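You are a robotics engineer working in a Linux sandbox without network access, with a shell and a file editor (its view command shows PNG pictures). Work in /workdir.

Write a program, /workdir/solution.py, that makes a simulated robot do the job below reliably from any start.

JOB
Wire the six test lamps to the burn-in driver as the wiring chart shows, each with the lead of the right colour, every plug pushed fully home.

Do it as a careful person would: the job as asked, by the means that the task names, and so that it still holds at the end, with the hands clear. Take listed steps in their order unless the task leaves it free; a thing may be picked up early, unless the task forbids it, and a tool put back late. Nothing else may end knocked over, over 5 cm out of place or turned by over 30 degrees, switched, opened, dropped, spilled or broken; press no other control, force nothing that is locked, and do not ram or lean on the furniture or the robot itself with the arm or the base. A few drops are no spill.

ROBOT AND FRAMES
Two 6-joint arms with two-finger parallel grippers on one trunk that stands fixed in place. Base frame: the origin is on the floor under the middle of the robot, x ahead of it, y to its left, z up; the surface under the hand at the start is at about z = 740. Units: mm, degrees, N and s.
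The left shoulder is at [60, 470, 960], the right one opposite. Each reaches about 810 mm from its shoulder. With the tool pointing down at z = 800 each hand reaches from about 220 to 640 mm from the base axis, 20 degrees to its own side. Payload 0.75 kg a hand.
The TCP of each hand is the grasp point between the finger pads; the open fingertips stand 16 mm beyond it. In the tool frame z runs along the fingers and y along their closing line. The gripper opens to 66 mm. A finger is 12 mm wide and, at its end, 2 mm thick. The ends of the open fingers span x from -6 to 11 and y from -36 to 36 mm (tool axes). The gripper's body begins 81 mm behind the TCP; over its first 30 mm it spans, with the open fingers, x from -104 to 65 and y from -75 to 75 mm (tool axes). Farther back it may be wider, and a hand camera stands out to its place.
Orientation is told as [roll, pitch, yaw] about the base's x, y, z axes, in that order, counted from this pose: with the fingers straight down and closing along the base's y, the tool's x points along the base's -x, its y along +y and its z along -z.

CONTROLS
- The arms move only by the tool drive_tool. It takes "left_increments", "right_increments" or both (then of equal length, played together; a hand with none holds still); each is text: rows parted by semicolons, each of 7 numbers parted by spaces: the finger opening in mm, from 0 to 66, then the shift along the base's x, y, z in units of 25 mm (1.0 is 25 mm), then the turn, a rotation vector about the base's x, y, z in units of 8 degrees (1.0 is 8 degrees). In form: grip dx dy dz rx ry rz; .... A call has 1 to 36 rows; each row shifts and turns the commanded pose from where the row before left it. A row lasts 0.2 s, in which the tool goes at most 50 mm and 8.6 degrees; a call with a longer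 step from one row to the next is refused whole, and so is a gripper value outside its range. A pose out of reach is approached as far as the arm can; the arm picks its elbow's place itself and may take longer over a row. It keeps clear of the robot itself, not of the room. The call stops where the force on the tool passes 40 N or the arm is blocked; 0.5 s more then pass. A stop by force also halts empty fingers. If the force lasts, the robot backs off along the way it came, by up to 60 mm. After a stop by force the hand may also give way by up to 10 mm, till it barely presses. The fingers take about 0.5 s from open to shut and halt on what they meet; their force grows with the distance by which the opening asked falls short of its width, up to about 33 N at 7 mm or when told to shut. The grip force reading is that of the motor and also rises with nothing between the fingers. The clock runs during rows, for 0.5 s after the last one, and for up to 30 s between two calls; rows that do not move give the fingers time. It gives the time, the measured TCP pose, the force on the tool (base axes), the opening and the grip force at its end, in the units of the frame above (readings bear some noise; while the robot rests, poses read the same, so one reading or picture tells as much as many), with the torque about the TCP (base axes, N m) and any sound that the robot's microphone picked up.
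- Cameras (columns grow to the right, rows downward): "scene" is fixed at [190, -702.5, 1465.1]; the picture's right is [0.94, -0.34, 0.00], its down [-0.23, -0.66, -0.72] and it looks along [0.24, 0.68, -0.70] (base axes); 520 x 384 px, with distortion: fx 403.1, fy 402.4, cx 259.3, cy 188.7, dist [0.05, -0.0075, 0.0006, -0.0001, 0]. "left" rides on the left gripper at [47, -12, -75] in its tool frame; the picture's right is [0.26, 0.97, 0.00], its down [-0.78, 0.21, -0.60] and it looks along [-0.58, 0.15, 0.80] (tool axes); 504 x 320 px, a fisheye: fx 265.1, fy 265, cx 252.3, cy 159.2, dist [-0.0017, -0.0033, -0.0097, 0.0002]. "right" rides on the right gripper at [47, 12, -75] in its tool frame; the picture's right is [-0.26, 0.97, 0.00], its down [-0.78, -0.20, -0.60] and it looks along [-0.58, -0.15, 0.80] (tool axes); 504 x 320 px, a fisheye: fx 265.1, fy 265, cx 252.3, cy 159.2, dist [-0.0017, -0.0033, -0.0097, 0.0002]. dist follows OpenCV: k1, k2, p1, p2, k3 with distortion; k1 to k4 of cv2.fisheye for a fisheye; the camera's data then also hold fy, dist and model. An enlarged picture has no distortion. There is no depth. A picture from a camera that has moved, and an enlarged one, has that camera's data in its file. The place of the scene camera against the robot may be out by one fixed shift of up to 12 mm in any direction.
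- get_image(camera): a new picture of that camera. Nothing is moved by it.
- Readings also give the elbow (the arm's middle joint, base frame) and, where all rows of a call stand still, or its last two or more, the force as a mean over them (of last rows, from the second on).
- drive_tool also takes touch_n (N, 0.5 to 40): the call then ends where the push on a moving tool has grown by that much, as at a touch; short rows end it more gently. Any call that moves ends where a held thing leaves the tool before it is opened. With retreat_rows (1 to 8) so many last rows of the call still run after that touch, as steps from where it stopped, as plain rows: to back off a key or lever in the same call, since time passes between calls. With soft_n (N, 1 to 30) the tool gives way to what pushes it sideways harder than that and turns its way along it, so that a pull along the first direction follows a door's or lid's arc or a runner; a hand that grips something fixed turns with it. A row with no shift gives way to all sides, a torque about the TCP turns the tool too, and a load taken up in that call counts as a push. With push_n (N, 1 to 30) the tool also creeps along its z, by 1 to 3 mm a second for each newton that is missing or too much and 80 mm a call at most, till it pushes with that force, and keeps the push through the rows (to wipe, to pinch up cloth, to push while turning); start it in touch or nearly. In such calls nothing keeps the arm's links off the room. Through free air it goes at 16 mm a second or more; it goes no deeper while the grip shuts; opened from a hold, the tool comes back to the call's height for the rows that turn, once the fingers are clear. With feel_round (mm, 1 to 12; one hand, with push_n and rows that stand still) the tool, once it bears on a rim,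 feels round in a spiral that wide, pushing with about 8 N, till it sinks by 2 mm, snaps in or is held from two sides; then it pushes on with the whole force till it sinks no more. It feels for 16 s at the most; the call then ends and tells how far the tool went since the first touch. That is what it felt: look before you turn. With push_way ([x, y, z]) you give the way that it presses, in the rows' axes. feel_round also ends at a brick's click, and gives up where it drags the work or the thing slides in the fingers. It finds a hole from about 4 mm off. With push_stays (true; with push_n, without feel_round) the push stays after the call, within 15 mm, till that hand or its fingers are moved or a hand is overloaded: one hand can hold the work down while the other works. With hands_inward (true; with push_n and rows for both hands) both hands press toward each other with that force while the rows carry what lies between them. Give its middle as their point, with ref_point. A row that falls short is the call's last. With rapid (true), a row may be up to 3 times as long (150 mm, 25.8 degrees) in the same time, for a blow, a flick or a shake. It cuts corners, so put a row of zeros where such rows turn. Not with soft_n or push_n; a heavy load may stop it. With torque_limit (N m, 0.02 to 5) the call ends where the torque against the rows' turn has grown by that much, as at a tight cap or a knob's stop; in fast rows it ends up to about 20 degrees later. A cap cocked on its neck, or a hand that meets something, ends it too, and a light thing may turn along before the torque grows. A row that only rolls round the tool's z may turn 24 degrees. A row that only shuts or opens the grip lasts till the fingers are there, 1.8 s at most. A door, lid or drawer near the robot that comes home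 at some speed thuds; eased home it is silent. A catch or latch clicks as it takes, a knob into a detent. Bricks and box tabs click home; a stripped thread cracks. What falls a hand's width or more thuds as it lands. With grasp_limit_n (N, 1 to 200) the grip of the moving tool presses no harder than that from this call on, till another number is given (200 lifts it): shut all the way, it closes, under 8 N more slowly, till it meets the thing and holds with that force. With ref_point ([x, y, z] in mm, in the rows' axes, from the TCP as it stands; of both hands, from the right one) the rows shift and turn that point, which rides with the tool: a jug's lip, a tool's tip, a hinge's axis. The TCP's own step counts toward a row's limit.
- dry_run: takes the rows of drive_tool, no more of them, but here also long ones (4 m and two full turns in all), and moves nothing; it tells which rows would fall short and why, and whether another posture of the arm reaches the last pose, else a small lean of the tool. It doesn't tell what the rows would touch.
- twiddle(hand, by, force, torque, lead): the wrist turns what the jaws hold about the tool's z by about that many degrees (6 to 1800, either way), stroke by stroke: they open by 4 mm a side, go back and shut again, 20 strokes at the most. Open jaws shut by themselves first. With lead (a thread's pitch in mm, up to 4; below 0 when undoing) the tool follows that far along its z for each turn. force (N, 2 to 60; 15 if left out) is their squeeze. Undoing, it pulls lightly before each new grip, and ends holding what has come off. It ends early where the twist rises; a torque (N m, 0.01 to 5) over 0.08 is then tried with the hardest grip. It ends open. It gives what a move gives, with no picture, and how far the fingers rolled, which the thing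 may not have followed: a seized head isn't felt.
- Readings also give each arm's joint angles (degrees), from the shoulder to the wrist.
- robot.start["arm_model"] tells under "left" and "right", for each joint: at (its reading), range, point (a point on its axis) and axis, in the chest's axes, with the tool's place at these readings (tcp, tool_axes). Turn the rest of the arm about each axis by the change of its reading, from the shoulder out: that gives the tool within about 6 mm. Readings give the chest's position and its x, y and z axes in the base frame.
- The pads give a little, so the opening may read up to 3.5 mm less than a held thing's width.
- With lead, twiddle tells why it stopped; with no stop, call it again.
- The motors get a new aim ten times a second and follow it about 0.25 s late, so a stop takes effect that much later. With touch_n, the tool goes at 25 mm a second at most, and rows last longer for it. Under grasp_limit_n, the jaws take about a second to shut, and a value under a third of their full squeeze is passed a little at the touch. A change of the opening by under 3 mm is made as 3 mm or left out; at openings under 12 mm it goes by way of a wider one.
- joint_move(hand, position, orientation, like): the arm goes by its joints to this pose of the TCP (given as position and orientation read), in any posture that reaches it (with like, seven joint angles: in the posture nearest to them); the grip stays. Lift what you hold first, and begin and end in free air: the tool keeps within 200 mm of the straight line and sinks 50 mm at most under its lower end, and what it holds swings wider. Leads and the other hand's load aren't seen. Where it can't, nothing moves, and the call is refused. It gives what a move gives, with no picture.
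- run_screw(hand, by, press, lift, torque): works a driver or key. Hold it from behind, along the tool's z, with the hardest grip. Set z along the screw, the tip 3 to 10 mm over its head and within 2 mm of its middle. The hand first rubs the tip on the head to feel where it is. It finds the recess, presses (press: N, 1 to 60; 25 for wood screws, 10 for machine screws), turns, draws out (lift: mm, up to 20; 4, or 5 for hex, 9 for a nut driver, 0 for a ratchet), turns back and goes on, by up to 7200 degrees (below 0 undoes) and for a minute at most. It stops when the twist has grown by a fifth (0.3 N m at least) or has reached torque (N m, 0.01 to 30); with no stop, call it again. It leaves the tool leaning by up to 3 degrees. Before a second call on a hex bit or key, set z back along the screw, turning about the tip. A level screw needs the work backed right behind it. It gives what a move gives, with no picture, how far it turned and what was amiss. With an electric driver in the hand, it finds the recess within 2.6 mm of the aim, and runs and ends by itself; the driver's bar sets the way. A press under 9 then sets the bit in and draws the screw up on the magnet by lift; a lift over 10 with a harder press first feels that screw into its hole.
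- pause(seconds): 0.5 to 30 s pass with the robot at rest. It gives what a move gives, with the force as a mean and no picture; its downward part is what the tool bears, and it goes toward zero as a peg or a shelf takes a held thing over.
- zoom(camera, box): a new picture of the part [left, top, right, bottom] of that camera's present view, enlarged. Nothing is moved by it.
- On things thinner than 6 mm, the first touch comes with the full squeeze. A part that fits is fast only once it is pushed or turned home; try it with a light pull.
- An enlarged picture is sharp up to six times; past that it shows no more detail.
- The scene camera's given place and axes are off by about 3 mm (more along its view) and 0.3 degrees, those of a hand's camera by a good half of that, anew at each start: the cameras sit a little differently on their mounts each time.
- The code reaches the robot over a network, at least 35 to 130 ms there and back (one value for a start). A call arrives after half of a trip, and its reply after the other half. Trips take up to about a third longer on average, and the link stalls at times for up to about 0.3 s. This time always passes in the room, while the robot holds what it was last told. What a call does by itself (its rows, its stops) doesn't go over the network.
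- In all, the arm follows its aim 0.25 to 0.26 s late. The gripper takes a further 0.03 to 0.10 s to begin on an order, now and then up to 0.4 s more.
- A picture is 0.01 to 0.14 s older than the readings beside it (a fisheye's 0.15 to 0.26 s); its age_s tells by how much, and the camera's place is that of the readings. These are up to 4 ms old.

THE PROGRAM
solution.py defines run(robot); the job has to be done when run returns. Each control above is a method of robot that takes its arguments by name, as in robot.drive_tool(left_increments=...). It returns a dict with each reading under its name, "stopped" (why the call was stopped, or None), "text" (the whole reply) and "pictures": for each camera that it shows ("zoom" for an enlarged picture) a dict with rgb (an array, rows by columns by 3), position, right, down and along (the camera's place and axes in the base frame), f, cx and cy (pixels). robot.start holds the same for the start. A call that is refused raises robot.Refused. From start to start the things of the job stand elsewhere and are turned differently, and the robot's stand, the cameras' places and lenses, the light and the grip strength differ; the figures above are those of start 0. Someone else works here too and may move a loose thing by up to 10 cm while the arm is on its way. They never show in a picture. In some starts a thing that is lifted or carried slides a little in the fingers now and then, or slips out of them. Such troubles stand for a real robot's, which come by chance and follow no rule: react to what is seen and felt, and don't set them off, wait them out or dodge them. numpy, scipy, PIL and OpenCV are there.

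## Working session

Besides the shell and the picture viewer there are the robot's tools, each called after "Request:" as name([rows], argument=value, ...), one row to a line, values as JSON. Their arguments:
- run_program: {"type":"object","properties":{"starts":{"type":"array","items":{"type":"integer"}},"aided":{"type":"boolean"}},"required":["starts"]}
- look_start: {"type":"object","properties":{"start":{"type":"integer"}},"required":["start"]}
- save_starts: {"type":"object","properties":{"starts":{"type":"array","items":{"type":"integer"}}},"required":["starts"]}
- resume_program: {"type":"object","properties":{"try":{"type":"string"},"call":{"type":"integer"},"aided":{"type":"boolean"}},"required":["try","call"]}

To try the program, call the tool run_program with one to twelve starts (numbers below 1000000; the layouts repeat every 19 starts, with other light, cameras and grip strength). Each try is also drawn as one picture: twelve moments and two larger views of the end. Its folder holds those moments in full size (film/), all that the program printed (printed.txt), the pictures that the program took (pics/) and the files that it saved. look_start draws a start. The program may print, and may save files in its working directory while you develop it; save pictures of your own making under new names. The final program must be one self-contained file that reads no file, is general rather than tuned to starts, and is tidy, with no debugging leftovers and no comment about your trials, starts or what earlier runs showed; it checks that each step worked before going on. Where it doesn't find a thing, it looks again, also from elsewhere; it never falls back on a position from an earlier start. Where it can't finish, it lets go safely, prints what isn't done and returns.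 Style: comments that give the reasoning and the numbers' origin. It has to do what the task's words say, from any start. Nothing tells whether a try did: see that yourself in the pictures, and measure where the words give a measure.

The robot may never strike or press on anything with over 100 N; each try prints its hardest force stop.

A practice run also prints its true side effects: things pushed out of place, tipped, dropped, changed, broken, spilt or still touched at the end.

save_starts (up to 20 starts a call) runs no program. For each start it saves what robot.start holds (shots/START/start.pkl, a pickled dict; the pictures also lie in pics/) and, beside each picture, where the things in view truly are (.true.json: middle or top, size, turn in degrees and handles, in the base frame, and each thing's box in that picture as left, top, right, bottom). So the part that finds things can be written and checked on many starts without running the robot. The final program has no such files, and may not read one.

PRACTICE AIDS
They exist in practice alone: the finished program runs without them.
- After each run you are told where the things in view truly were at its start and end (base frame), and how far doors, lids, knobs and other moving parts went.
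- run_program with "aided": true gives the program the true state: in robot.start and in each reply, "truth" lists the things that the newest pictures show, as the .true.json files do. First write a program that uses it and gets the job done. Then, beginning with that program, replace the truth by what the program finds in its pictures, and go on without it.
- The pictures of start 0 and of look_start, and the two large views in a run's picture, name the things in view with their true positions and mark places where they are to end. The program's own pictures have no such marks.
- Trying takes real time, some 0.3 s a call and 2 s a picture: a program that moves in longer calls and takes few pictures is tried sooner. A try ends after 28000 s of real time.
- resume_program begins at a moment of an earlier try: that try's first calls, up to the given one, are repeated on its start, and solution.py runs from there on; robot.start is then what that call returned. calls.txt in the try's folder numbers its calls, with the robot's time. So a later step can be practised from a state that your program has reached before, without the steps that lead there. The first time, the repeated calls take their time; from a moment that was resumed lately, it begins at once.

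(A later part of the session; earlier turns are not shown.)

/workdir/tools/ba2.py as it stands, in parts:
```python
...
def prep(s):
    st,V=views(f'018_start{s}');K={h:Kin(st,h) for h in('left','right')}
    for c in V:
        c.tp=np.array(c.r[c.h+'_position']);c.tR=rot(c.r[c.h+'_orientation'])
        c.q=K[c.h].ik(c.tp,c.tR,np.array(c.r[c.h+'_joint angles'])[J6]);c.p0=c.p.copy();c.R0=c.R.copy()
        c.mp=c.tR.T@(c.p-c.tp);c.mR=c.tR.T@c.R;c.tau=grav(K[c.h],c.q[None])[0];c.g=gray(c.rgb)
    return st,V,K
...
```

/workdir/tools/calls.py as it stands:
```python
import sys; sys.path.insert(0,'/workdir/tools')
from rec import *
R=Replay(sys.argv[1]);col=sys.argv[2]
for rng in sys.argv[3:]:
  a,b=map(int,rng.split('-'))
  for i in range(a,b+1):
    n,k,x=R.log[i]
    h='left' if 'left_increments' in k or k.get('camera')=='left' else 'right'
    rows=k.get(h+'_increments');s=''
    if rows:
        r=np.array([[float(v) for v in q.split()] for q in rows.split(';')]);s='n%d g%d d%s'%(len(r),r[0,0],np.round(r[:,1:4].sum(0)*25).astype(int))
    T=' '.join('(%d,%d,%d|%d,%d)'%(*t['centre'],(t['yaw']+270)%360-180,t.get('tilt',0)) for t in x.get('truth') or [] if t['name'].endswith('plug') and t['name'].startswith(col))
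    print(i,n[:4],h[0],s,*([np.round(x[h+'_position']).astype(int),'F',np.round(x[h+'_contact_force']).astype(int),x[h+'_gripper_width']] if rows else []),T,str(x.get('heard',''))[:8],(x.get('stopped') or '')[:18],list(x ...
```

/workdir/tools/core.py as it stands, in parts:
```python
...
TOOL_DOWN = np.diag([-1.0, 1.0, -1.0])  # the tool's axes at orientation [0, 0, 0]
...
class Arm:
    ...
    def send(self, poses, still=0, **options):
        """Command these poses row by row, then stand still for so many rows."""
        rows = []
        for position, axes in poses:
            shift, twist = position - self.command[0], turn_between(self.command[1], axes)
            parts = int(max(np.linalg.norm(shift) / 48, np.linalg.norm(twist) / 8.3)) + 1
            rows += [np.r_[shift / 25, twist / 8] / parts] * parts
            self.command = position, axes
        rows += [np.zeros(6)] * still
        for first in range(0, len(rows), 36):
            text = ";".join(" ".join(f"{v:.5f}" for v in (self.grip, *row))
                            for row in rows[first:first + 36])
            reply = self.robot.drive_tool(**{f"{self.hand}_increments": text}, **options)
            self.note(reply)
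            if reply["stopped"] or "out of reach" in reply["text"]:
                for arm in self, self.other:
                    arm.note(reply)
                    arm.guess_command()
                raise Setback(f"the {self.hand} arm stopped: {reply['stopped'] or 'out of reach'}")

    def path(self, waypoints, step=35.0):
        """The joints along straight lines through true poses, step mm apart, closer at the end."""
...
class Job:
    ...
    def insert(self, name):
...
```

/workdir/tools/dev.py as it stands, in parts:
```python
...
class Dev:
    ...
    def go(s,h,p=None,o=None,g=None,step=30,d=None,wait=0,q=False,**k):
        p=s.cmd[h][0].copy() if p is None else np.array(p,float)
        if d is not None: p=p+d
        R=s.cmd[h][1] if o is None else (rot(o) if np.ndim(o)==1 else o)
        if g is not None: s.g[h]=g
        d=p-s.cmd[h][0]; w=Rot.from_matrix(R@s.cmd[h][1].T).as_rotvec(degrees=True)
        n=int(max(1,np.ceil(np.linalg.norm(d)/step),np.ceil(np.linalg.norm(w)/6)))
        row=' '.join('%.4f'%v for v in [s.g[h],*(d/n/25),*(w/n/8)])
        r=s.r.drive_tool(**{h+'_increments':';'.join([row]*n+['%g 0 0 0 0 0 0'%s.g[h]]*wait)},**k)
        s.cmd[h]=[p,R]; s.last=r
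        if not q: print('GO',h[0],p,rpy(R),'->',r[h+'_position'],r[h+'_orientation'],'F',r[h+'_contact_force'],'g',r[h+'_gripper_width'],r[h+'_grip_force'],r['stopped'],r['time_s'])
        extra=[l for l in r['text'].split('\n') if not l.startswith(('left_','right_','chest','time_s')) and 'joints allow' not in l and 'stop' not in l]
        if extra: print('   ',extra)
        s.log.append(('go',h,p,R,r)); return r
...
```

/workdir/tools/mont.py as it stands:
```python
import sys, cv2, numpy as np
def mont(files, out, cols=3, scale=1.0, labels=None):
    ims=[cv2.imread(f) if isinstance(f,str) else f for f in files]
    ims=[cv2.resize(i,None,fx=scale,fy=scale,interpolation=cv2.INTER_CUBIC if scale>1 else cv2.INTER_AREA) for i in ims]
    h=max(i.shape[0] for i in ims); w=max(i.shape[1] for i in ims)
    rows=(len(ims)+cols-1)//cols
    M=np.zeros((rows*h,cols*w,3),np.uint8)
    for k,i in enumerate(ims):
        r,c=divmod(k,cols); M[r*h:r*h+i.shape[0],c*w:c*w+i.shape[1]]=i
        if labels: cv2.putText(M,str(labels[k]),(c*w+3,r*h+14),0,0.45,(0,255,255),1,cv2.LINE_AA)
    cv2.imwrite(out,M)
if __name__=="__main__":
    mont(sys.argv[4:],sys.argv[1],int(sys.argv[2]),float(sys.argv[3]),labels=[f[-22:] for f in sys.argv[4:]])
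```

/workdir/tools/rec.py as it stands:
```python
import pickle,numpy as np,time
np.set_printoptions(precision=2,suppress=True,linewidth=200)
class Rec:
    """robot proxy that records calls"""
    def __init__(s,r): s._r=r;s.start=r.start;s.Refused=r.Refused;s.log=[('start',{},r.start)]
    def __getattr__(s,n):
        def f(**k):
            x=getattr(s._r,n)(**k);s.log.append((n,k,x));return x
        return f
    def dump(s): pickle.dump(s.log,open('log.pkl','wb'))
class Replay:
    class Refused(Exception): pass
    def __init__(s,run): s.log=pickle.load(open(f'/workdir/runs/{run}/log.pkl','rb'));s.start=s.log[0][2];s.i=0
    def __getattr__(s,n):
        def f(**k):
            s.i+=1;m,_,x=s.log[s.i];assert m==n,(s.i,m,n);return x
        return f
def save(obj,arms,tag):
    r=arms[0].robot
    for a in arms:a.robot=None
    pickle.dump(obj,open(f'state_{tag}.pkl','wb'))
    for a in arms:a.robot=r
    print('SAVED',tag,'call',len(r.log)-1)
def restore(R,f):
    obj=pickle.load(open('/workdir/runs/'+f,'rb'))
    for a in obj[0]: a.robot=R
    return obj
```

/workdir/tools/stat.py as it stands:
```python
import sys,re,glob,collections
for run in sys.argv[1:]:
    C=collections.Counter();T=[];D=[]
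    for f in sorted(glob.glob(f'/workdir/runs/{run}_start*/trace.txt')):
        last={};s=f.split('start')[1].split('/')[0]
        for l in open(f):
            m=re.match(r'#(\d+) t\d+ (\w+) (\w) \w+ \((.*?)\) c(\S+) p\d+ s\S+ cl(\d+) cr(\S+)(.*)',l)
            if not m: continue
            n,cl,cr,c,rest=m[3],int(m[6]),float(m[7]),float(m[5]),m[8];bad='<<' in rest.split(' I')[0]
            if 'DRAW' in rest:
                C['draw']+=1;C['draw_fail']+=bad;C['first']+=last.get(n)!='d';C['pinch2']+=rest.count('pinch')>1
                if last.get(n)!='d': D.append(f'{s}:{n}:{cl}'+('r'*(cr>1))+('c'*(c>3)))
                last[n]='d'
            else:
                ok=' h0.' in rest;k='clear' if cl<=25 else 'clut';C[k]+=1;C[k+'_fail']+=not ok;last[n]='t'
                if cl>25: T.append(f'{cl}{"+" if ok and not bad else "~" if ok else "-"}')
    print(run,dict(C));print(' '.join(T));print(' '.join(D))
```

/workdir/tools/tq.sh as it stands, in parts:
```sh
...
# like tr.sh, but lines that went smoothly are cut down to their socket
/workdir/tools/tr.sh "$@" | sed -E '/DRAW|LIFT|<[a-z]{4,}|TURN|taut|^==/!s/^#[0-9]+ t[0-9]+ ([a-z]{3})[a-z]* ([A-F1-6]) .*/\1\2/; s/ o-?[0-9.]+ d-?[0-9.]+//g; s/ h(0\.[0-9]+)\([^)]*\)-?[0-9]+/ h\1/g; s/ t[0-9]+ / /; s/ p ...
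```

View /workdir/tmp/m.png

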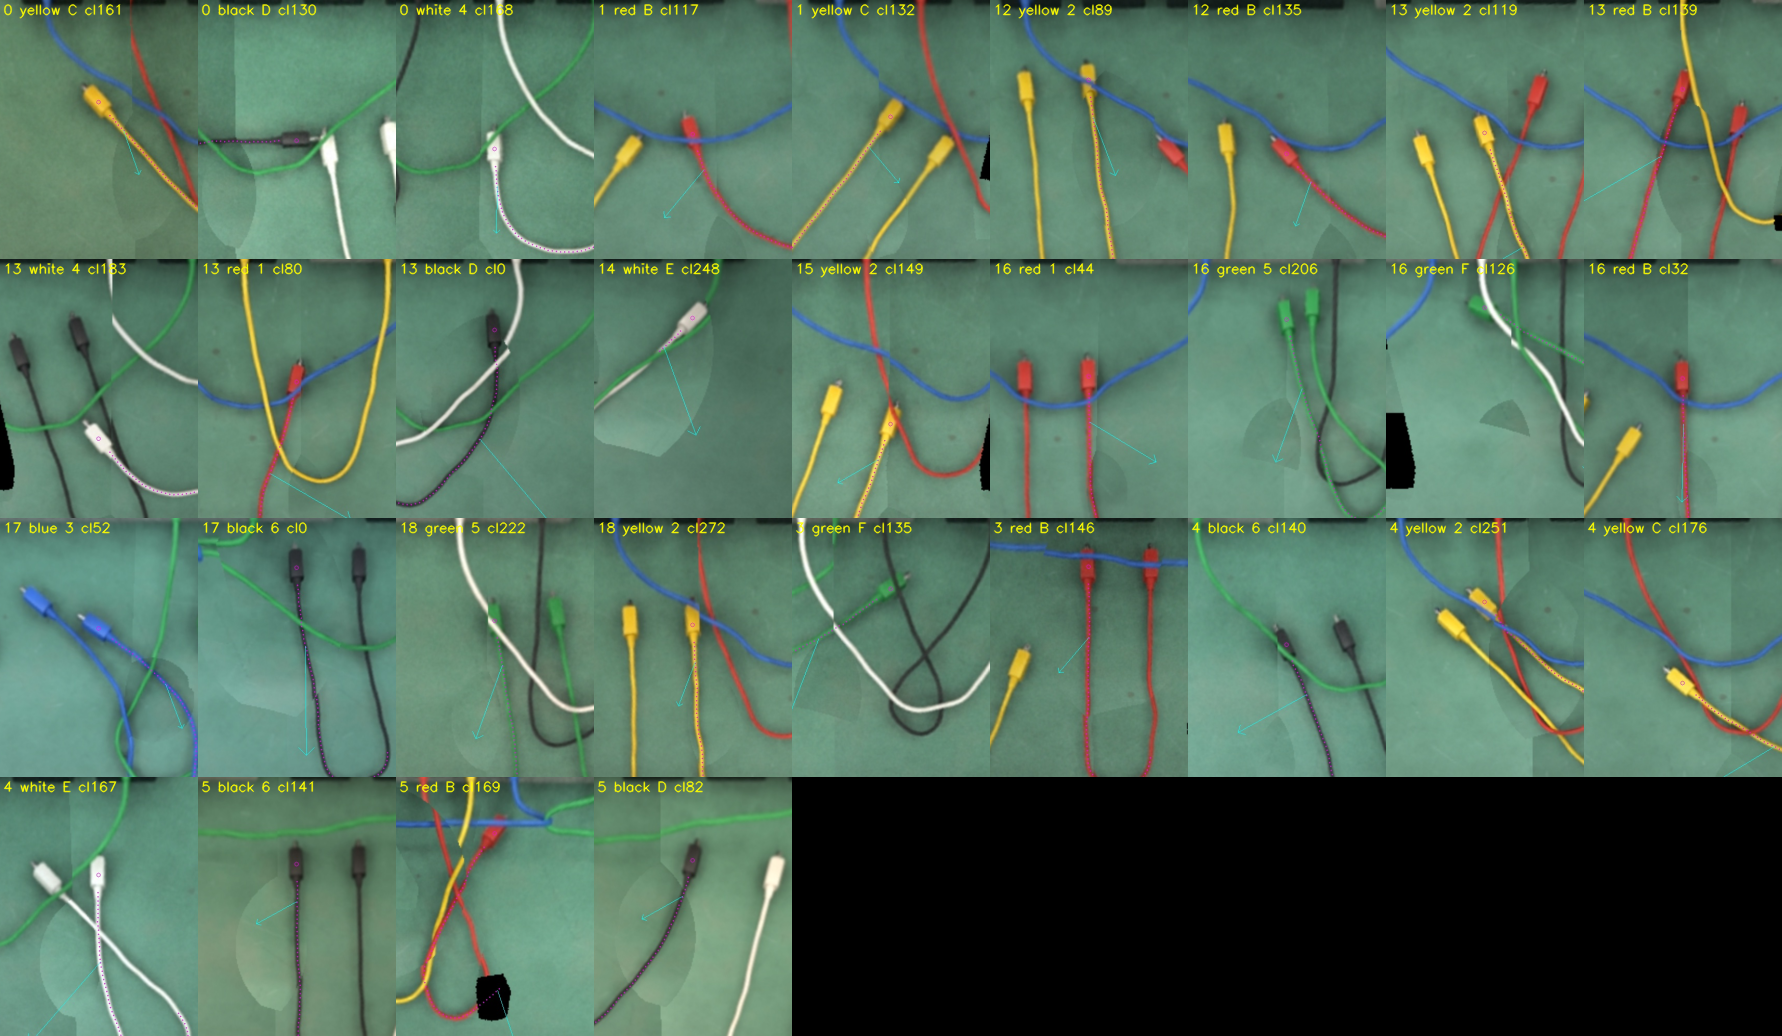

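```bash
cd /workdir && mv tools/stat.py tools/stats.py && cat > tools/t15.py <<'E'
import sys,glob; sys.path.insert(0,'/workdir/tools')
from rec import *
from core import *
out=[]
for d in sorted(g for r in sys.argv[1:] for g in glob.glob(f'/workdir/runs/{r}_start*')):
    L=Replay(d.split('/')[-1]).log
    def rows(i):
        k=L[i][1];h='left' if 'left_increments' in k else 'right'
        if h+'_increments' not in k: return h,None
        return h,np.array([[float(v) for v in q.split()] for q in k[h+'_increments'].split(';')])
    last=-9
    for i in range(1,len(L)-1):
        h,r=rows(i)
        if r is None or r[0,0]!=2 or np.abs(r[:,1:]).max()>0: continue
        x=L[i][2];T=Rotation.from_euler('xyz',x[h+'_orientation'],degrees=True).as_matrix()@TOOL_DOWN
        _,r2=rows(i+1);pulled=r2 is not None and r2[0,0]==2 and np.linalg.norm(r2[:,1:3].sum(0))>1
        out.append((d[-11:].replace('_start',':').split('/')[-1],i,int(i-last<6),round(np.degrees(np.arcsin(T[2,0]))),round(np.degrees(np.arcsin(T[2,1]))),round(L[i-1][2][h+'_contact_force'][2]),x[h+'_gripper_width'],round(x[h+'_grip_force']),L[i+1][2][h+'_gripper_width'] if pulled else -1,(L[i+1][2]['stopped'] or '').split(': the ')[-1][:4]));last=i
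for sec in 0,1:
    print('second' if sec else 'first','(pitch Fz open gripF after)')
    print(' | '.join('%d %d %.1f %d %s%s'%(o[3],o[5],o[6],o[7],'%.1f'%o[8] if o[8]>=0 else '-',o[9]) for o in sorted(out,key=lambda o:o[6]) if o[2]==sec))
E
python3 tools/t15.py 029
```

```text
first (pitch Fz open gripF after)
0 8 2.0 28 - | -1 6 2.1 33 - | -1 6 2.2 25 - | 0 17 2.2 24 - | 0 6 2.2 24 - | 0 5 2.2 24 - | -2 17 2.2 27 - | 1 11 2.2 33 -held | -24 7 2.2 33 -held | -2 7 2.2 33 - | 0 5 2.2 33 - | 2 8 2.2 30 - | -10 8 2.2 29 - | -1 10 2.2 28 -held | -1 17 2.4 33 - | 1 7 2.4 33 - | 1 8 2.4 33 - | 2 6 2.4 34 - | -24 9 2.4 33 - | -1 8 2.4 29 - | 0 8 2.5 24 - | -1 13 2.5 28 - | -1 11 2.6 27 - | -1 20 2.6 0 - | -9 9 2.8 1 - | -1 7 2.9 3 2.9 | 2 11 3.2 8 3.2 | -1 11 3.2 6 3.5 | -1 5 3.3 6 3.6 | -1 16 3.3 8 3.3 | 0 6 3.3 6 4.2 | 0 5 3.3 6 3.3 | -2 9 3.3 5 3.3 | -13 9 3.3 6 3.3 | 1 7 3.3 6 3.3 | 2 10 3.3 6 3.3 | 1 10 3.3 6 3.3 | -1 6 3.3 5 3.3 | -2 6 3.3 7 3.3 | 1 8 3.3 6 3.3 | 2 9 3.3 7 3.3 | 0 6 3.4 7 3.4 | 0 6 3.4 7 3.4 | 0 8 3.4 6 3.4 | 1 7 3.4 5 2.0held | 2 6 3.5 5 3.5 | 0 9 3.5 5 3.5 | 3 7 3.5 5 3.5 | 3 10 3.5 6 3.5 | -14 9 3.5 6 3.5 | -2 12 3.5 5 2.2forc | 0 11 3.5 6 3.5 | -2 7 3.5 7 3.2 | 2 15 3.5 5 3.5 | -23 6 3.5 5 3.5 | 0 8 3.5 6 3.5 | -1 7 3.5 6 3.5 | -1 8 3.5 4 3.5 | -1 9 3.5 6 3.5 | -1 8 3.5 4 3.5 | -1 9 3.5 4 3.5 | -1 8 3.5 5 3.5 | -1 15 3.6 8 3.6 | 1 6 3.6 4 3.6 | -1 15 3.6 8 3.3 | -11 9 3.6 7 4.0 | -1 8 3.6 5 3.3 | 2 8 3.7 7 3.4 | 1 9 3.7 5 2.0held | -13 6 3.7 6 3.7 | -2 12 3.8 7 4.0 | 0 12 4.0 3 2.3 | -1 12 4.0 5 3.5 | 0 10 4.2 5 2.1 | 2 10 4.3 7 2.0 | 2 13 4.3 8 3.3 | -1 18 4.5 6 3.6forc | 0 12 5.4 13 3.6forc
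second (pitch Fz open gripF after)
-1 20 1.0 0 - | -9 11 1.4 0 - | 2 12 2.0 33 - | 1 18 2.0 26 - | -1 14 2.1 33 -held | 1 8 2.4 33 - | -24 13 2.4 32 - | -10 16 2.4 29 - | -1 10 2.4 28 - | 0 14 2.5 24 - | 0 14 2.5 28 - | 0 11 3.4 7 3.4 | -1 18 3.6 4 3.6 | 1 15 3.6 5 3.6 | -1 20 3.6 6 3.4 | -2 14 3.7 6 3.3 | 0 9 3.7 6 3.3 | 2 10 4.3 4 2.4 | -2 17 5.0 9 3.5 | 0 13 5.3 6 2.5 | -1 21 5.6 9 3.4 | -1 18 8.3 0 3.5
```

```bash
cd /workdir && python3 tools/calls.py 029_start0 yel 526-534; python3 tools/calls.py 029_start6 blu 594-600 | cut -c1-130; grep -A0 '^#6[12][0-9]' runs/029_start6/trace.txt | cut -c1-900; grep -h '^#523' runs/029_start0/trace.txt | cut -c1-150;  head -2 runs/029_start0/trace.txt | cut -c1-60; python3 tools/calls.py 029_start12 whi 556-561| cut -c1-130; python3 tools/mont.py tmp/m.png 6 0.4 runs/029_start6/hold_{6[3-9]*,7[0-6]*}.jpg runs/029_start5/hold_786.jpg runs/029_start4/hold_634.jpg; grep -h 'slid too' runs/029_start[45]/trace.txt | cut -c1-170
```

```text
526 driv l n19 g50 d[ 52  62 -34] [319 184 824] F [-2 -1  4] 50.1 (516,141,785|-5,91) (316,154,747|-96,90)   
527 get_ l  (516,141,785|-5,91) (316,154,747|-96,90)   ['left']
528 driv l n9 g3 d[  0 -43 -34] [317 145 776] F [  9 -10  -9] 3.0 (516,141,785|-5,91) (316,154,747|-96,90)   
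529 driv l n1 g25 d[0 0 0] [316 146 776] F [ 10 -11 -10] 24.9 (516,141,785|-5,91) (316,154,747|-96,90)   
530 driv l n4 g25 d[  0  -2 -30] [316 145 760] F [-10  14  16] 25.5 (516,141,785|-5,91) (316,154,747|-96,90)   
531 driv l n3 g0 d[0 0 0] [315 145 760] F [-2  2  0] 19.2 (516,141,785|-5,91) (315,154,747|-97,89)  stopped in row 1 ( 
532 driv l n1 g0 d[ 0 -1 -5] [315 144 760] F [-9  9 10] 12.3 (516,141,785|-5,91) (316,153,747|-96,89)   
533 driv l n2 g22 d[0 0 0] [315 144 761] F [ 2 -2  0] 22.5 (516,141,785|-5,91) (316,153,747|-96,89)   
534 driv l n4 g22 d[ 2 22 50] [317 165 799] F [ 10  -9 -10] 22.5 (516,141,785|-5,91) (316,153,747|-96,89)   
594 driv l n9 g3 d[ 28  -7 -29] [430  52 770] F [ 12 -16  -8] 2.3 (448,46,747|1,88) (516,-30,784|-1,92)   
595 driv l n2 g3 d[  1   6 -20] [429  52 770] F [-7  9  4] 2.3 (448,46,747|1,88) (516,-30,784|-1,92)   
596 driv l n1 g30 d[0 0 0] [429  52 770] F [ 3 -5  3] 30.4 (448,46,747|1,88) (516,-30,784|-1,92)   
597 driv l n4 g30 d[  1  -2 -21] [428  49 758] F [-12  11  13] 30.4 (448,46,747|1,88) (516,-30,784|-1,92)   
598 driv l n3 g0 d[0 0 0] [431  52 757] F [-4  6  1] 5.9 (451,46,747|-15,88) (516,-30,784|-1,92)  stopped in row 1 ( 
599 driv l n1 g0 d[  1   2 -11] [432  51 757] F [-10  14  10] 5.9 (451,46,747|-15,88) (516,-30,784|-1,92)   
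600 driv l n2 g22 d[0 0 0] [431  49 757] F [-9 10  8] 21.8 (455,48,747|-3,89) (516,-30,784|-1,92)   
#618 t821 blue A l (345,33,54) c0.8 p15 s-15 cl24 cr0.0 o-6.8 d(-2.2,-0.5,-0.9) h0.70(0.4,0.3,-0.0)0 b(0.7,-8.8) F7:9.6 h0.83(0.4,0.1,-0.0)0 b(0.1,-8.6) F7:9.1 h0.84(-0.1,-0.2,-0.0)0 b(0.2,-4.8) F7:9.1 h0.85(0.4,0.0,-0.0)0 b(0.8,-8.0) F7:8.8 h0.85(0.1,-0.3,0.0)0 b(2.7,-4.5) F7:8.5 h0.84(-0.6,0.2,0.0)0 b(-1.5,-4.0) F7:9.5 << the pin did not find socket A #670>> IA:0.10(18.3,3.5) 
#523 t713 yellow 2 l (312,153,-96) c0.9 p25 s0 cl109 cr0.0 o-0.5 d(0.2,0.5,3.5) << the left arm stopped: stopped in row 1 (left hand): the force on th
left (526.1,0.3,731.1) 1:5.7 2:5.2 C:3.0 A:2.9 B:2.8 3:1.6 4
 right (531.1,0.6,743.8) 3:5.4 6:4.5 2:3.8 5:3.3 4:2.9 F:2.7
556 driv r n5 g8 d[ 4 -6 -8] [488 -67 788] F [-32   4 -16] 9.9 (516,-70,787|-4,85) (517,-320,785|0,90)   
557 driv r n1 g8 d[-2  0 -9] [488 -67 788] F [-35   2 -10] 9.9 (516,-70,786|-4,85) (517,-320,785|0,90)   
558 driv r n2 g22 d[0 0 0] [488 -65 790] F [-37   4  -9] 22.7 (516,-71,785|3,89) (517,-320,785|0,90)   
559 driv r n4 g22 d[-21 -21  49] [487 -64 790] F [-4 -1  1] 21.8 (516,-71,785|5,91) (517,-320,785|0,90)  stopped in row 2 ( 
560 driv r n1 g22 d[ 1 -1  9] [487 -65 789] F [ 7  6 -8] 21.8 (516,-71,785|4,91) (517,-320,785|0,90)   
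561 driv r n2 g22 d[0 0 0] [487 -66 789] F [11  7 -8] 21.8 (516,-71,785|4,91) (517,-320,785|0,90)   
#605 t821 white E r (302,-150,-48) c0.0 p20 s0 cl176 cr0.0 o0.4 d(-0.3,0.7,2.8) h0.57(3.9,-0.6,3.6)16 << the plug has slid too far in the fingers #634>> IE:0.06(5.2,-3.4)
#772 t1025 F-14:13.8 F0:13.5 LIFT [454. 169.] red(336,275,859) h0.77(0.6,1.5,2.5)11 << the plug has slid too far in the fingers #786>> IB:0.07(5.9,3.6) 
```

View /workdir/tmp/m.png

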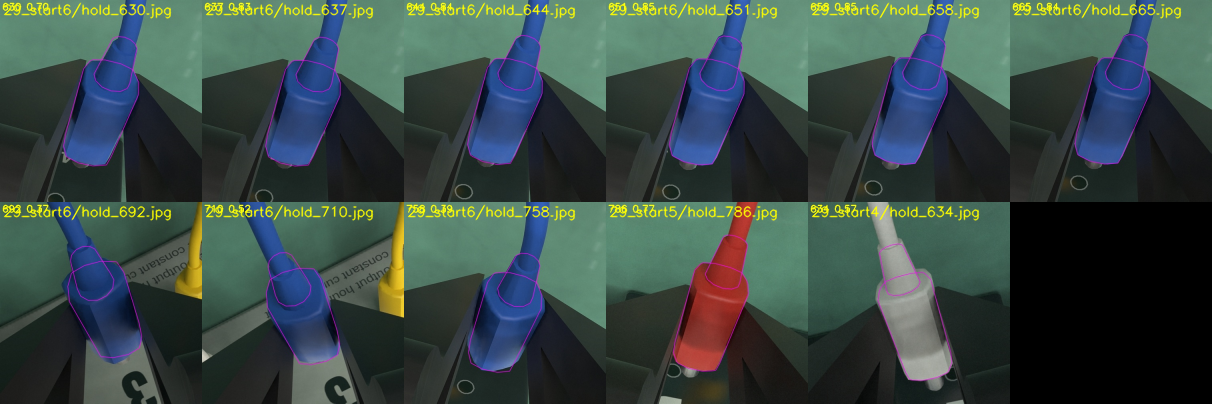

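```bash
cd /workdir && python3 - <<'E'
import sys; sys.path.insert(0,'tools')
from rec import *
L=Replay('029_start6').log
print(L[565][2]['text'][:700]);print(L[565][2]['stopped'])
print(L[598][2]['stopped'])
E
python3 tools/calls.py 029_start6 xx 563-572 | cut -c1-100
```

```text
time_s: 750.2
left_position: [276.3, -30.5, 764.7]
left_orientation: [2.3, -11.2, -77.2]
left_contact_force: [6.4, 8.6, 3.9]
left_moment: [0.03, 0.07, 0.16]
left_gripper_width: 4.0
left_grip_force: 10.0
left_joint angles: [66.7, 45.7, 0.0, 78.0, -0.4, 44.9, -10.0]
left_elbow: [161.1, 235.0, 1126.9]
left hand out of reach, approached as far as the arm can: row 5 (row 5: the arm would meet the robot's body; short by 3.0 mm and 0.0 degrees)
right_position: [349.5, -379.6, 965.8]
right_orientation: [2.6, -0.4, -0.8]
right_contact_force: [13.4, 5.0, -0.8]
right_moment: [0.19, -0.28, -0.06]
right_gripper_width: 65.7
right_grip_force: 0.1
right_joint angles: [15.8, -8.1, 0.0, 117.6, 2.5, 69.4, 15.7
None
stopped in row 1 (left hand): the force on the tool passed its limit at 46 N (the readings are from after the stop); the commanded pose is now the measured one
563 driv l n2 g16 d[ 3 -4 -2] [291  -7 755] F [-5  9  9] 15.8    
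564 driv l n3 g2 d[0 0 0] [292  -7 755] F [-9 17  8] 3.6    
565 driv l n11 g2 d[-84 -68   9] [276 -30 765] F [6 9 4] 4.0    
566 driv l n1 g2 d[ -2   2 -10] [276 -30 764] F [ 6 11  6] 4.0    
567 driv l n2 g22 d[0 0 0] [258 -35 759] F [-5 14  3] 21.8    
568 driv l n4 g22 d[-19   6  48] [237 -26 789] F [  7 -18  -8] 21.8    
569 driv l n17 g66 d[153  79  20] [388  49 827] F [-10  13   2] 65.7    
570 get_ l     ['left']
571 driv l n7 g66 d[-42  20  13] [346  69 840] F [-13  11   1] 65.7    
572 get_ l     ['left']
```

```bash
cd /workdir && wc -l src/* && cat src/p1_base.py src/p2_arm.py
```

```text
  164 src/p1_base.py
  215 src/p2_arm.py
  276 src/p3_rig.py
  172 src/p4_plug.py
   44 src/p5_outline.py
  439 src/p6_hand.py
  346 src/p7_job.py
 1656 total
"""Wire six test lamps to the burn-in driver as the wiring chart shows.

1. Each hand looks along the row of sockets. The labels over the holes give the sockets'
   places and, in the same fit, how far each arm truly is from its readings.
2. The chart is read: which outlet and which lamp belong to each colour.
3. Plug by plug: find it, take it by its sides, measure how it lies in the fingers, set its
   pin into the hole, and push while twisting a little until it is heard to snap home.

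Units are mm, degrees and N. Places are in the base frame unless said otherwise.
"""
import collections
import contextlib
import functools
import itertools

import cv2
import numpy as np
from scipy.optimize import least_squares, linear_sum_assignment
from scipy.spatial.transform import Rotation

X, Y, Z = np.eye(3)
TOOL_DOWN = np.diag([-1.0, 1.0, -1.0])  # the tool's axes at orientation [0, 0, 0]
TABLE = 740.0                           # from the task
FINGERTIP = 16.0                        # beyond the TCP, from the task

# Sizes of the parts, measured in enlarged pictures.
SOCKET_HEIGHT = 45.0    # the holes over the table
LABEL_HEIGHT = 26.0     # the middle of a label's drawing below, over its hole
GLYPH_CELL = 1.5        # one character of that drawing, on the lamps and the driver
# A finger as two convex parts, blade and root (tool axes, y from its inner face).
FINGER_TIP = [(8, 0, 16), (-3, 0, 16), (8, 2, 16)]
FINGER_WAIST = [(20, 0, -26), (20, 19, -26), (-13, 0, -26)]
FINGER_PARTS = (np.array(FINGER_TIP + FINGER_WAIST),
                np.array(FINGER_WAIST + [(28, 3, -36), (28, 27, -36), (36, 60, -50),
                                         (20, 60, -75), (20, 3, -72), (-20, 0, -62)]))
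GLYPH_ROWS = {
    @ART@}


def parse_glyphs():
    """The drawings as ink shares from 0 to 1, with a blank column on each side."""
    glyphs = {}
    for names, text in GLYPH_ROWS.items():
        for name, rows in zip(names, zip(*(line.split() for line in text.strip().splitlines()))):
            glyphs[name] = np.float32([[".-+*#".index(c) / 4 for c in f".{row}."] for row in rows])
    return glyphs


GLYPHS = parse_glyphs()
OUTLETS, LAMPS = GLYPH_ROWS


class Setback(Exception):
    """A step did not work; the caller may try it another way."""


# ---------------------------------------------------------------- geometry and pictures

def unit(v):
    return v / np.linalg.norm(v, axis=-1, keepdims=True)


def turn(vector):
    """Rotation matrix of a rotation vector in degrees."""
    return Rotation.from_rotvec(vector, degrees=True).as_matrix()


def turn_between(before, after):
    return Rotation.from_matrix(after @ before.T).as_rotvec(degrees=True)


def hand_axes(pitch=0.0, roll=0.0, heading=0.0):
    """Tool axes: fingers swung forward by pitch, then rolled about the heading."""
    return turn(heading * Z) @ turn(roll * X) @ turn(-pitch * Y) @ TOOL_DOWN


def direction(heading):
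    return np.array([np.cos(np.radians(heading)), np.sin(np.radians(heading)), 0.0])


def wrap(angle):
    return (angle + 180.0) % 360.0 - 180.0


def disc(size):
    return cv2.getStructuringElement(cv2.MORPH_ELLIPSE, (size, size))


def peak(scores):
    """Best score, and its place (column, row) from the map's middle, between pixels."""
    _, best, _, (u, v) = cv2.minMaxLoc(scores[1:-1, 1:-1])
    lines = scores[v + 1, u:u + 3], scores[v:v + 3, u + 1]
    fine = [0.5 * (a - c) / min(a + c - 2 * b, -1e-6) for a, b, c in lines]
    return best, np.array([u, v]) + np.clip(fine, -1, 1) + 1.5 - np.array(scores.shape[::-1]) / 2


def correlate(image, template):
    """Normalised correlation; a faint chequer keeps blank areas from matching."""
    chequer = (np.indices(image.shape).sum(axis=0) % 2 * 6).astype(np.float32)
    return cv2.matchTemplate(image + chequer, template, cv2.TM_CCOEFF_NORMED)


class Picture:
    """A hand camera's picture, with the camera's true place as far as it is known."""

    def __init__(self, arm, data):
        self.arm, self.joints, self.opening = arm, arm.read_joints, arm.opening
        self.rgb = np.asarray(data["rgb"], np.float32)
        self.grey = self.rgb.mean(axis=2)
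        self.focal = np.array([data["f"], data.get("fy", data["f"])])
        self.centre = np.array([data["cx"], data["cy"]])
        self.fisheye = data["dist"] if data.get("model") == "fisheye" else None
        axes = Rotation.from_matrix(np.array([data[k] for k in ("right", "down", "along")]).T)
        tcp, tool = arm.forward(self.joints)
        self.mount = (np.array(data["position"]) - tcp) @ tool
        self.mount_axes = tool.T @ axes.as_matrix()
        self.place()

    def place(self):
        self.position, self.axes = self.arm.camera_pose(
            self.joints, self.mount, self.mount_axes, self.arm.errors)

    def project(self, points):
        local = (points - self.position) @ self.axes
        side, depth = local[..., :2], local[..., 2:]
        if self.fisheye is None:
            return side / np.maximum(depth, 1.0) * self.focal + self.centre
        radius = np.linalg.norm(side, axis=-1, keepdims=True) + 1e-9
        angle = np.arctan2(radius, depth)
        bent = angle * np.polyval([*self.fisheye[3::-1], 1.0], np.minimum(angle, 1.2) ** 2)
        return side / radius * bent * self.focal + self.centre

    def shows(self, points, margin=0):
        pixels = self.project(points)
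        size = np.array(self.grey.shape[::-1])
        return np.all((pixels >= margin) & (pixels <= size - 1 - margin), axis=-1)

    def sample(self, image, points):
        """What the image (rgb, grey or a mask of the same size) shows at a grid of points."""
        pixels = self.project(points).astype(np.float32)
        return cv2.remap(image, pixels, None, cv2.INTER_LINEAR, borderMode=cv2.BORDER_REPLICATE)

    def finger_mask(self, margin, shift=0.0, sides=(-1, 1)):
        """Where the fingers are in the picture, widened by margin (mm at the fingertips)."""
        mask = np.zeros(self.grey.shape, np.uint8)
        for side, part in itertools.product(sides, FINGER_PARTS):
            corners = (part + self.opening / 2 * Y) * [1, side, 1] + shift * Y
            places = self.position + (corners - self.mount) @ self.mount_axes @ self.axes.T
            cv2.fillConvexPoly(mask, cv2.convexHull(np.int32(self.project(places))), 1)
        size = 2 * int(margin * self.focal[0] / 95) + 1  # the tips are 95 mm from the camera
        return cv2.dilate(mask, disc(size))

    def clear(self, points):
        """Which points of a grid are in the picture and not behind a finger."""
        return self.shows(points, 2) & (self.sample(self.finger_mask(2.0), points) == 0)


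def plane_grid(middle, right, down, columns, rows):
    """Points of a plane round its middle; right and down are the steps of one pixel."""
    u = np.arange(columns) - (columns - 1) / 2
    v = np.arange(rows) - (rows - 1) / 2
    return middle + u[None, :, None] * right + v[:, None, None] * down


# ---------------------------------------------------------------- the arms

class Arm:
    """One arm, steered joint by joint, because sag, friction and reading errors sit there."""

    JOINTS = [0, 1, 3, 4, 5, 6]  # the third of the seven readings is no joint
    # Measured on the arms, shoulder to wrist: how far a moving joint trails its command
    # (degrees), how far weight pulls it down (degrees per N m), its stiffness (N m per degree).
    LAG = np.array([0.17, 1.17, 0.47, 0.15, 0.2, 0.17])
    SAG = np.array([0.0, 0.125, 0.06, 0.5, 0.5, 0.0])
    STIFFNESS = np.array([2.8, 2.4, 7.0, 1.0, 1.4, 0.5])
    # Likely size of what the readings miss: six joint zeros, the give of two wrist joints
    # (degrees per N m), the camera's shift (mm) and turn (degrees) on its mount.
    ERROR_SIZES = np.array([0.6] * 3 + [2.5] * 3 + [0.2] * 2 + [1.2] * 3 + [0.2] * 3)

    def __init__(self, robot, hand):
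        self.robot, self.hand, self.other = robot, hand, None
        self.side = 1.0 if hand == "left" else -1.0
        model = robot.start["arm_model"][hand]
        chest, chest_axes = (np.array(robot.start[f"chest {k}"]) for k in ("position", "axes"))
        self.zero = np.array(model["at"])[self.JOINTS]
        self.limits = np.array(model["range"])[self.JOINTS].T
        self.pivots = chest + np.array(model["point"])[self.JOINTS] @ chest_axes
        self.hinges = unit(np.array(model["axis"])[self.JOINTS] @ chest_axes)
        self.zero_tcp = chest + np.array(model["tcp"]) @ chest_axes
        self.zero_axes = Rotation.from_matrix((model["tool_axes"] @ chest_axes).T).as_matrix()
        self.errors = np.zeros(len(self.ERROR_SIZES))
        self.lag = self.LAG.copy()  # refined in use
        self.going = np.ones(6)     # the way each joint last went
        self.grip, self.snapped = 66.0, False
        self.note(robot.start)
        self.guess_command()
        self.lens = Picture(self, robot.start["pictures"][hand])

    def chain(self, joints):
        """TCP, tool axes, and each joint's axis and pivot; joints may be a stack."""
        steps = turn(((joints - self.zero)[..., None] * self.hinges).reshape(-1, 3))
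        steps = np.moveaxis(steps.reshape(*joints.shape, 3, 3), -3, 0)
        axes, shift = np.broadcast_to(np.eye(3), steps[0].shape), 0.0
        hinges, pivots = [], []
        for hinge, pivot, step in zip(self.hinges, self.pivots, steps):
            hinges.append(axes @ hinge)
            pivots.append(axes @ pivot + shift)
            axes = axes @ step
            shift = pivots[-1] - axes @ pivot
        tcp = axes @ self.zero_tcp + shift
        return tcp, axes @ self.zero_axes, np.array(hinges), np.array(pivots)

    def forward(self, joints):
        return self.chain(joints)[:2]

    def inverse(self, position, axes, near):
        """The joints nearest to near that give this pose, or None if it is out of reach."""
        joints, lever = np.array(near, float), 200.0  # a turn counts as the hand's length does
        for _ in range(40):
            tcp, tool, hinges, pivots = self.chain(joints)
            miss = np.r_[position - tcp, lever * np.radians(turn_between(tool, axes))]
            if np.abs(miss).max() < 0.005:
                return joints
            effect = np.c_[np.cross(hinges, tcp - pivots), lever * hinges]
            step = np.degrees(np.linalg.solve(effect @ effect.T + 0.01 * np.eye(6), effect @ miss))
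            joints += step * min(1.0, 20.0 / np.abs(step).max())
        return None

    def weight(self, joints):
        """Each joint's torque (N m) from upper arm, forearm and hand as rough point masses."""
        tcp, tool, hinges, pivots = self.chain(joints)
        masses = ((2, (pivots[1] + pivots[2]) / 2, 1.5), (3, (pivots[2] + pivots[4]) / 2, 1.5),
                  (6, tcp - 100 * tool[..., 2], 1.0))
        torque = np.zeros(hinges.shape[:-1])
        for count, place, kg in masses:
            moment = np.cross(place - pivots[:count], -0.00981 * kg * Z)
            torque[:count] += np.sum(hinges[:count] * moment, axis=-1)
        return torque.T

    def misreading(self, joints, errors):
        """True joint angles less the read ones."""
        return errors[:6] + np.r_[0, 0, 0, errors[6:8], 0] * self.weight(joints)

    def camera_pose(self, joints, mount, mount_axes, errors):
        tcp, tool = self.forward(joints + self.misreading(joints, errors))
        position = tcp + np.einsum("...ij,...j->...i", tool, mount + errors[8:11])
        return position, tool @ turn(errors[11:]) @ mount_axes

    @property
    def joints(self):
        return self.read_joints + self.misreading(self.read_joints, self.errors)

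    @property
    def pose(self):
        return self.forward(self.joints)

    def note(self, reply):
        """Take in a reply. The pose is told more finely than the joints, so it refines them."""
        position, orientation, angles, self.opening = (
            reply[f"{self.hand}_{key}"]
            for key in ("position", "orientation", "joint angles", "gripper_width"))
        axes = Rotation.from_euler("xyz", orientation, degrees=True).as_matrix() @ TOOL_DOWN
        rough = np.array(angles, float)[self.JOINTS]
        fine = self.inverse(np.array(position), axes, rough)
        self.read_joints = rough if fine is None or np.abs(fine - rough).max() > 5 else fine
        self.snapped |= "snap" in str(reply.get("heard", ""))

    def guess_command(self):
        """After a stop both arms go on from the command that holds them where they are."""
        self.command = self.forward(self.read_joints - self.SAG * self.weight(self.read_joints))
        self.free_moves = 0

    def strain(self, position, axes):
        """How awkward a pose is: 0 is easy, over 1 is to be avoided, inf is out of reach.

        Near full stretch (606 mm, shoulder to wrist) the joints' friction reads as 30 N and
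        more and trips the force stop; with a straight wrist the forearm spins round.
        """
        toward = position - self.pivots[0]
        swing = -self.side * np.degrees(np.arctan2(toward[1], toward[0]))
        joints = self.inverse(position, axes, [swing, 35, 90, 0, 50, swing])
        if joints is None or np.any((joints < self.limits[0] + 5) | (joints > self.limits[1] - 5)):
            return np.inf
        pivots = self.chain(joints)[3]
        stretch = np.linalg.norm(pivots[4] - pivots[1])
        terms = (stretch - 440) / 110, (40 - joints[4]) / 26, (abs(joints[3]) - 50) / 50
        return float(np.sum(np.maximum(terms, 0.0) ** 4))

    def aim(self, joints, torque=0.0):
        """The pose to command so that the arm comes to these true joints and gives that torque."""
        weight = self.weight(joints)
        lead = self.going * self.lag
        lead[1] *= 0.4 + weight[1] / 20  # the shoulder's friction grows with its load
        lead += torque / self.STIFFNESS - self.SAG * weight
        return self.forward(joints - self.misreading(joints, self.errors) + lead)

    def head(self, change):
        """Note which way the joints are about to go; one that hardly moves stays as it was."""
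        self.going = np.where(np.abs(change) > 0.02, np.sign(change), self.going)

    def send(self, poses, still=0, **options):
        """Command these poses row by row, then stand still for so many rows."""
        rows = []
        for position, axes in poses:
            shift, twist = position - self.command[0], turn_between(self.command[1], axes)
            parts = int(max(np.linalg.norm(shift) / 48, np.linalg.norm(twist) / 8.3)) + 1
            rows += [np.r_[shift / 25, twist / 8] / parts] * parts
            self.command = position, axes
        rows += [np.zeros(6)] * still
        for first in range(0, len(rows), 36):
            text = ";".join(" ".join(f"{v:.5f}" for v in (self.grip, *row))
                            for row in rows[first:first + 36])
            reply = self.robot.drive_tool(**{f"{self.hand}_increments": text}, **options)
            self.note(reply)
            if reply["stopped"] or "out of reach" in reply["text"]:
                for arm in self, self.other:
                    arm.note(reply)
                    arm.guess_command()
                raise Setback(f"the {self.hand} arm stopped: {reply['stopped'] or 'out of reach'}")

    def path(self, waypoints, step=35.0):
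        """The joints along straight lines through true poses, step mm apart, closer at the end."""
        path, (position, axes) = [self.joints], self.pose
        for index, (goal, goal_axes) in enumerate(waypoints, 1):
            shift, twist = goal - position, turn_between(axes, goal_axes)
            rows = int(max(np.linalg.norm(shift) / step, np.linalg.norm(twist) / 6.0)) + 1
            shares = np.arange(1.0, rows + 1) / rows
            if index == len(waypoints):
                shares = np.r_[shares[:-1], 1 - 0.25 / rows, 1.0]
            for share in shares:
                ahead = self.inverse(position + share * shift, turn(share * twist) @ axes, path[-1])
                if ahead is None or ahead[4] < 0 < path[-1][4]:  # the wrist must not flip over
                    raise Setback(f"the {self.hand} arm does not reach {np.round(goal)}")
                path.append(ahead)
            position, axes = goal, goal_axes

    def move(self, *waypoints, step=35.0, still=0, free=True):
        """Go through true poses, step mm a row; free means that nothing is touched."""
        path, poses = self.path(waypoints, step), []
        for before, ahead in itertools.pairwise(path):
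            self.head(ahead - before)
            poses.append(self.aim(ahead))
        self.send(poses, still)
        if free:
            self.learn(path[-1])

    def learn(self, wanted):
        """Where a move through free air ended tells the lag, and the origin of the rows' steps."""
        self.free_moves += 1
        gain = max(1 / (self.free_moves + 0.5), 0.2)
        (position, axes), (implied, implied_axes) = self.command, self.aim(self.joints)
        self.command = (position + gain * np.clip(implied - position, -3, 3),
                        turn(gain * np.clip(turn_between(axes, implied_axes), -1, 1)) @ axes)
        self.lag += 0.05 * self.going * np.clip(wanted - self.joints, -0.5, 0.5)

    def set_grip(self, opening, rows=3):
        self.grip = opening
        self.send([], rows)

    @property
    def rest(self):
        """High over the table in front of its own shoulder, out of the other arm's way."""
        return np.array([350.0, 390.0 * self.side, TABLE + 220]), hand_axes()

    def look(self):
        return Picture(self, self.robot.get_image(camera=self.hand)["pictures"][self.hand])

    def zoom(self, point, radius):
        """An enlarged picture of what lies within that radius of a point."""
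        self.lens.joints = self.read_joints
        self.lens.place()
        size = np.array(self.lens.grey.shape[::-1])
        half = min(self.lens.focal[0] * radius / np.linalg.norm(point - self.lens.position), 150)
        middle = np.clip(self.lens.project(point), half, size - half)
        box = [int(v) for v in (*(middle - half), *(middle + half))]
        return Picture(self, self.robot.zoom(camera=self.hand, box=box)["pictures"]["zoom"])
```

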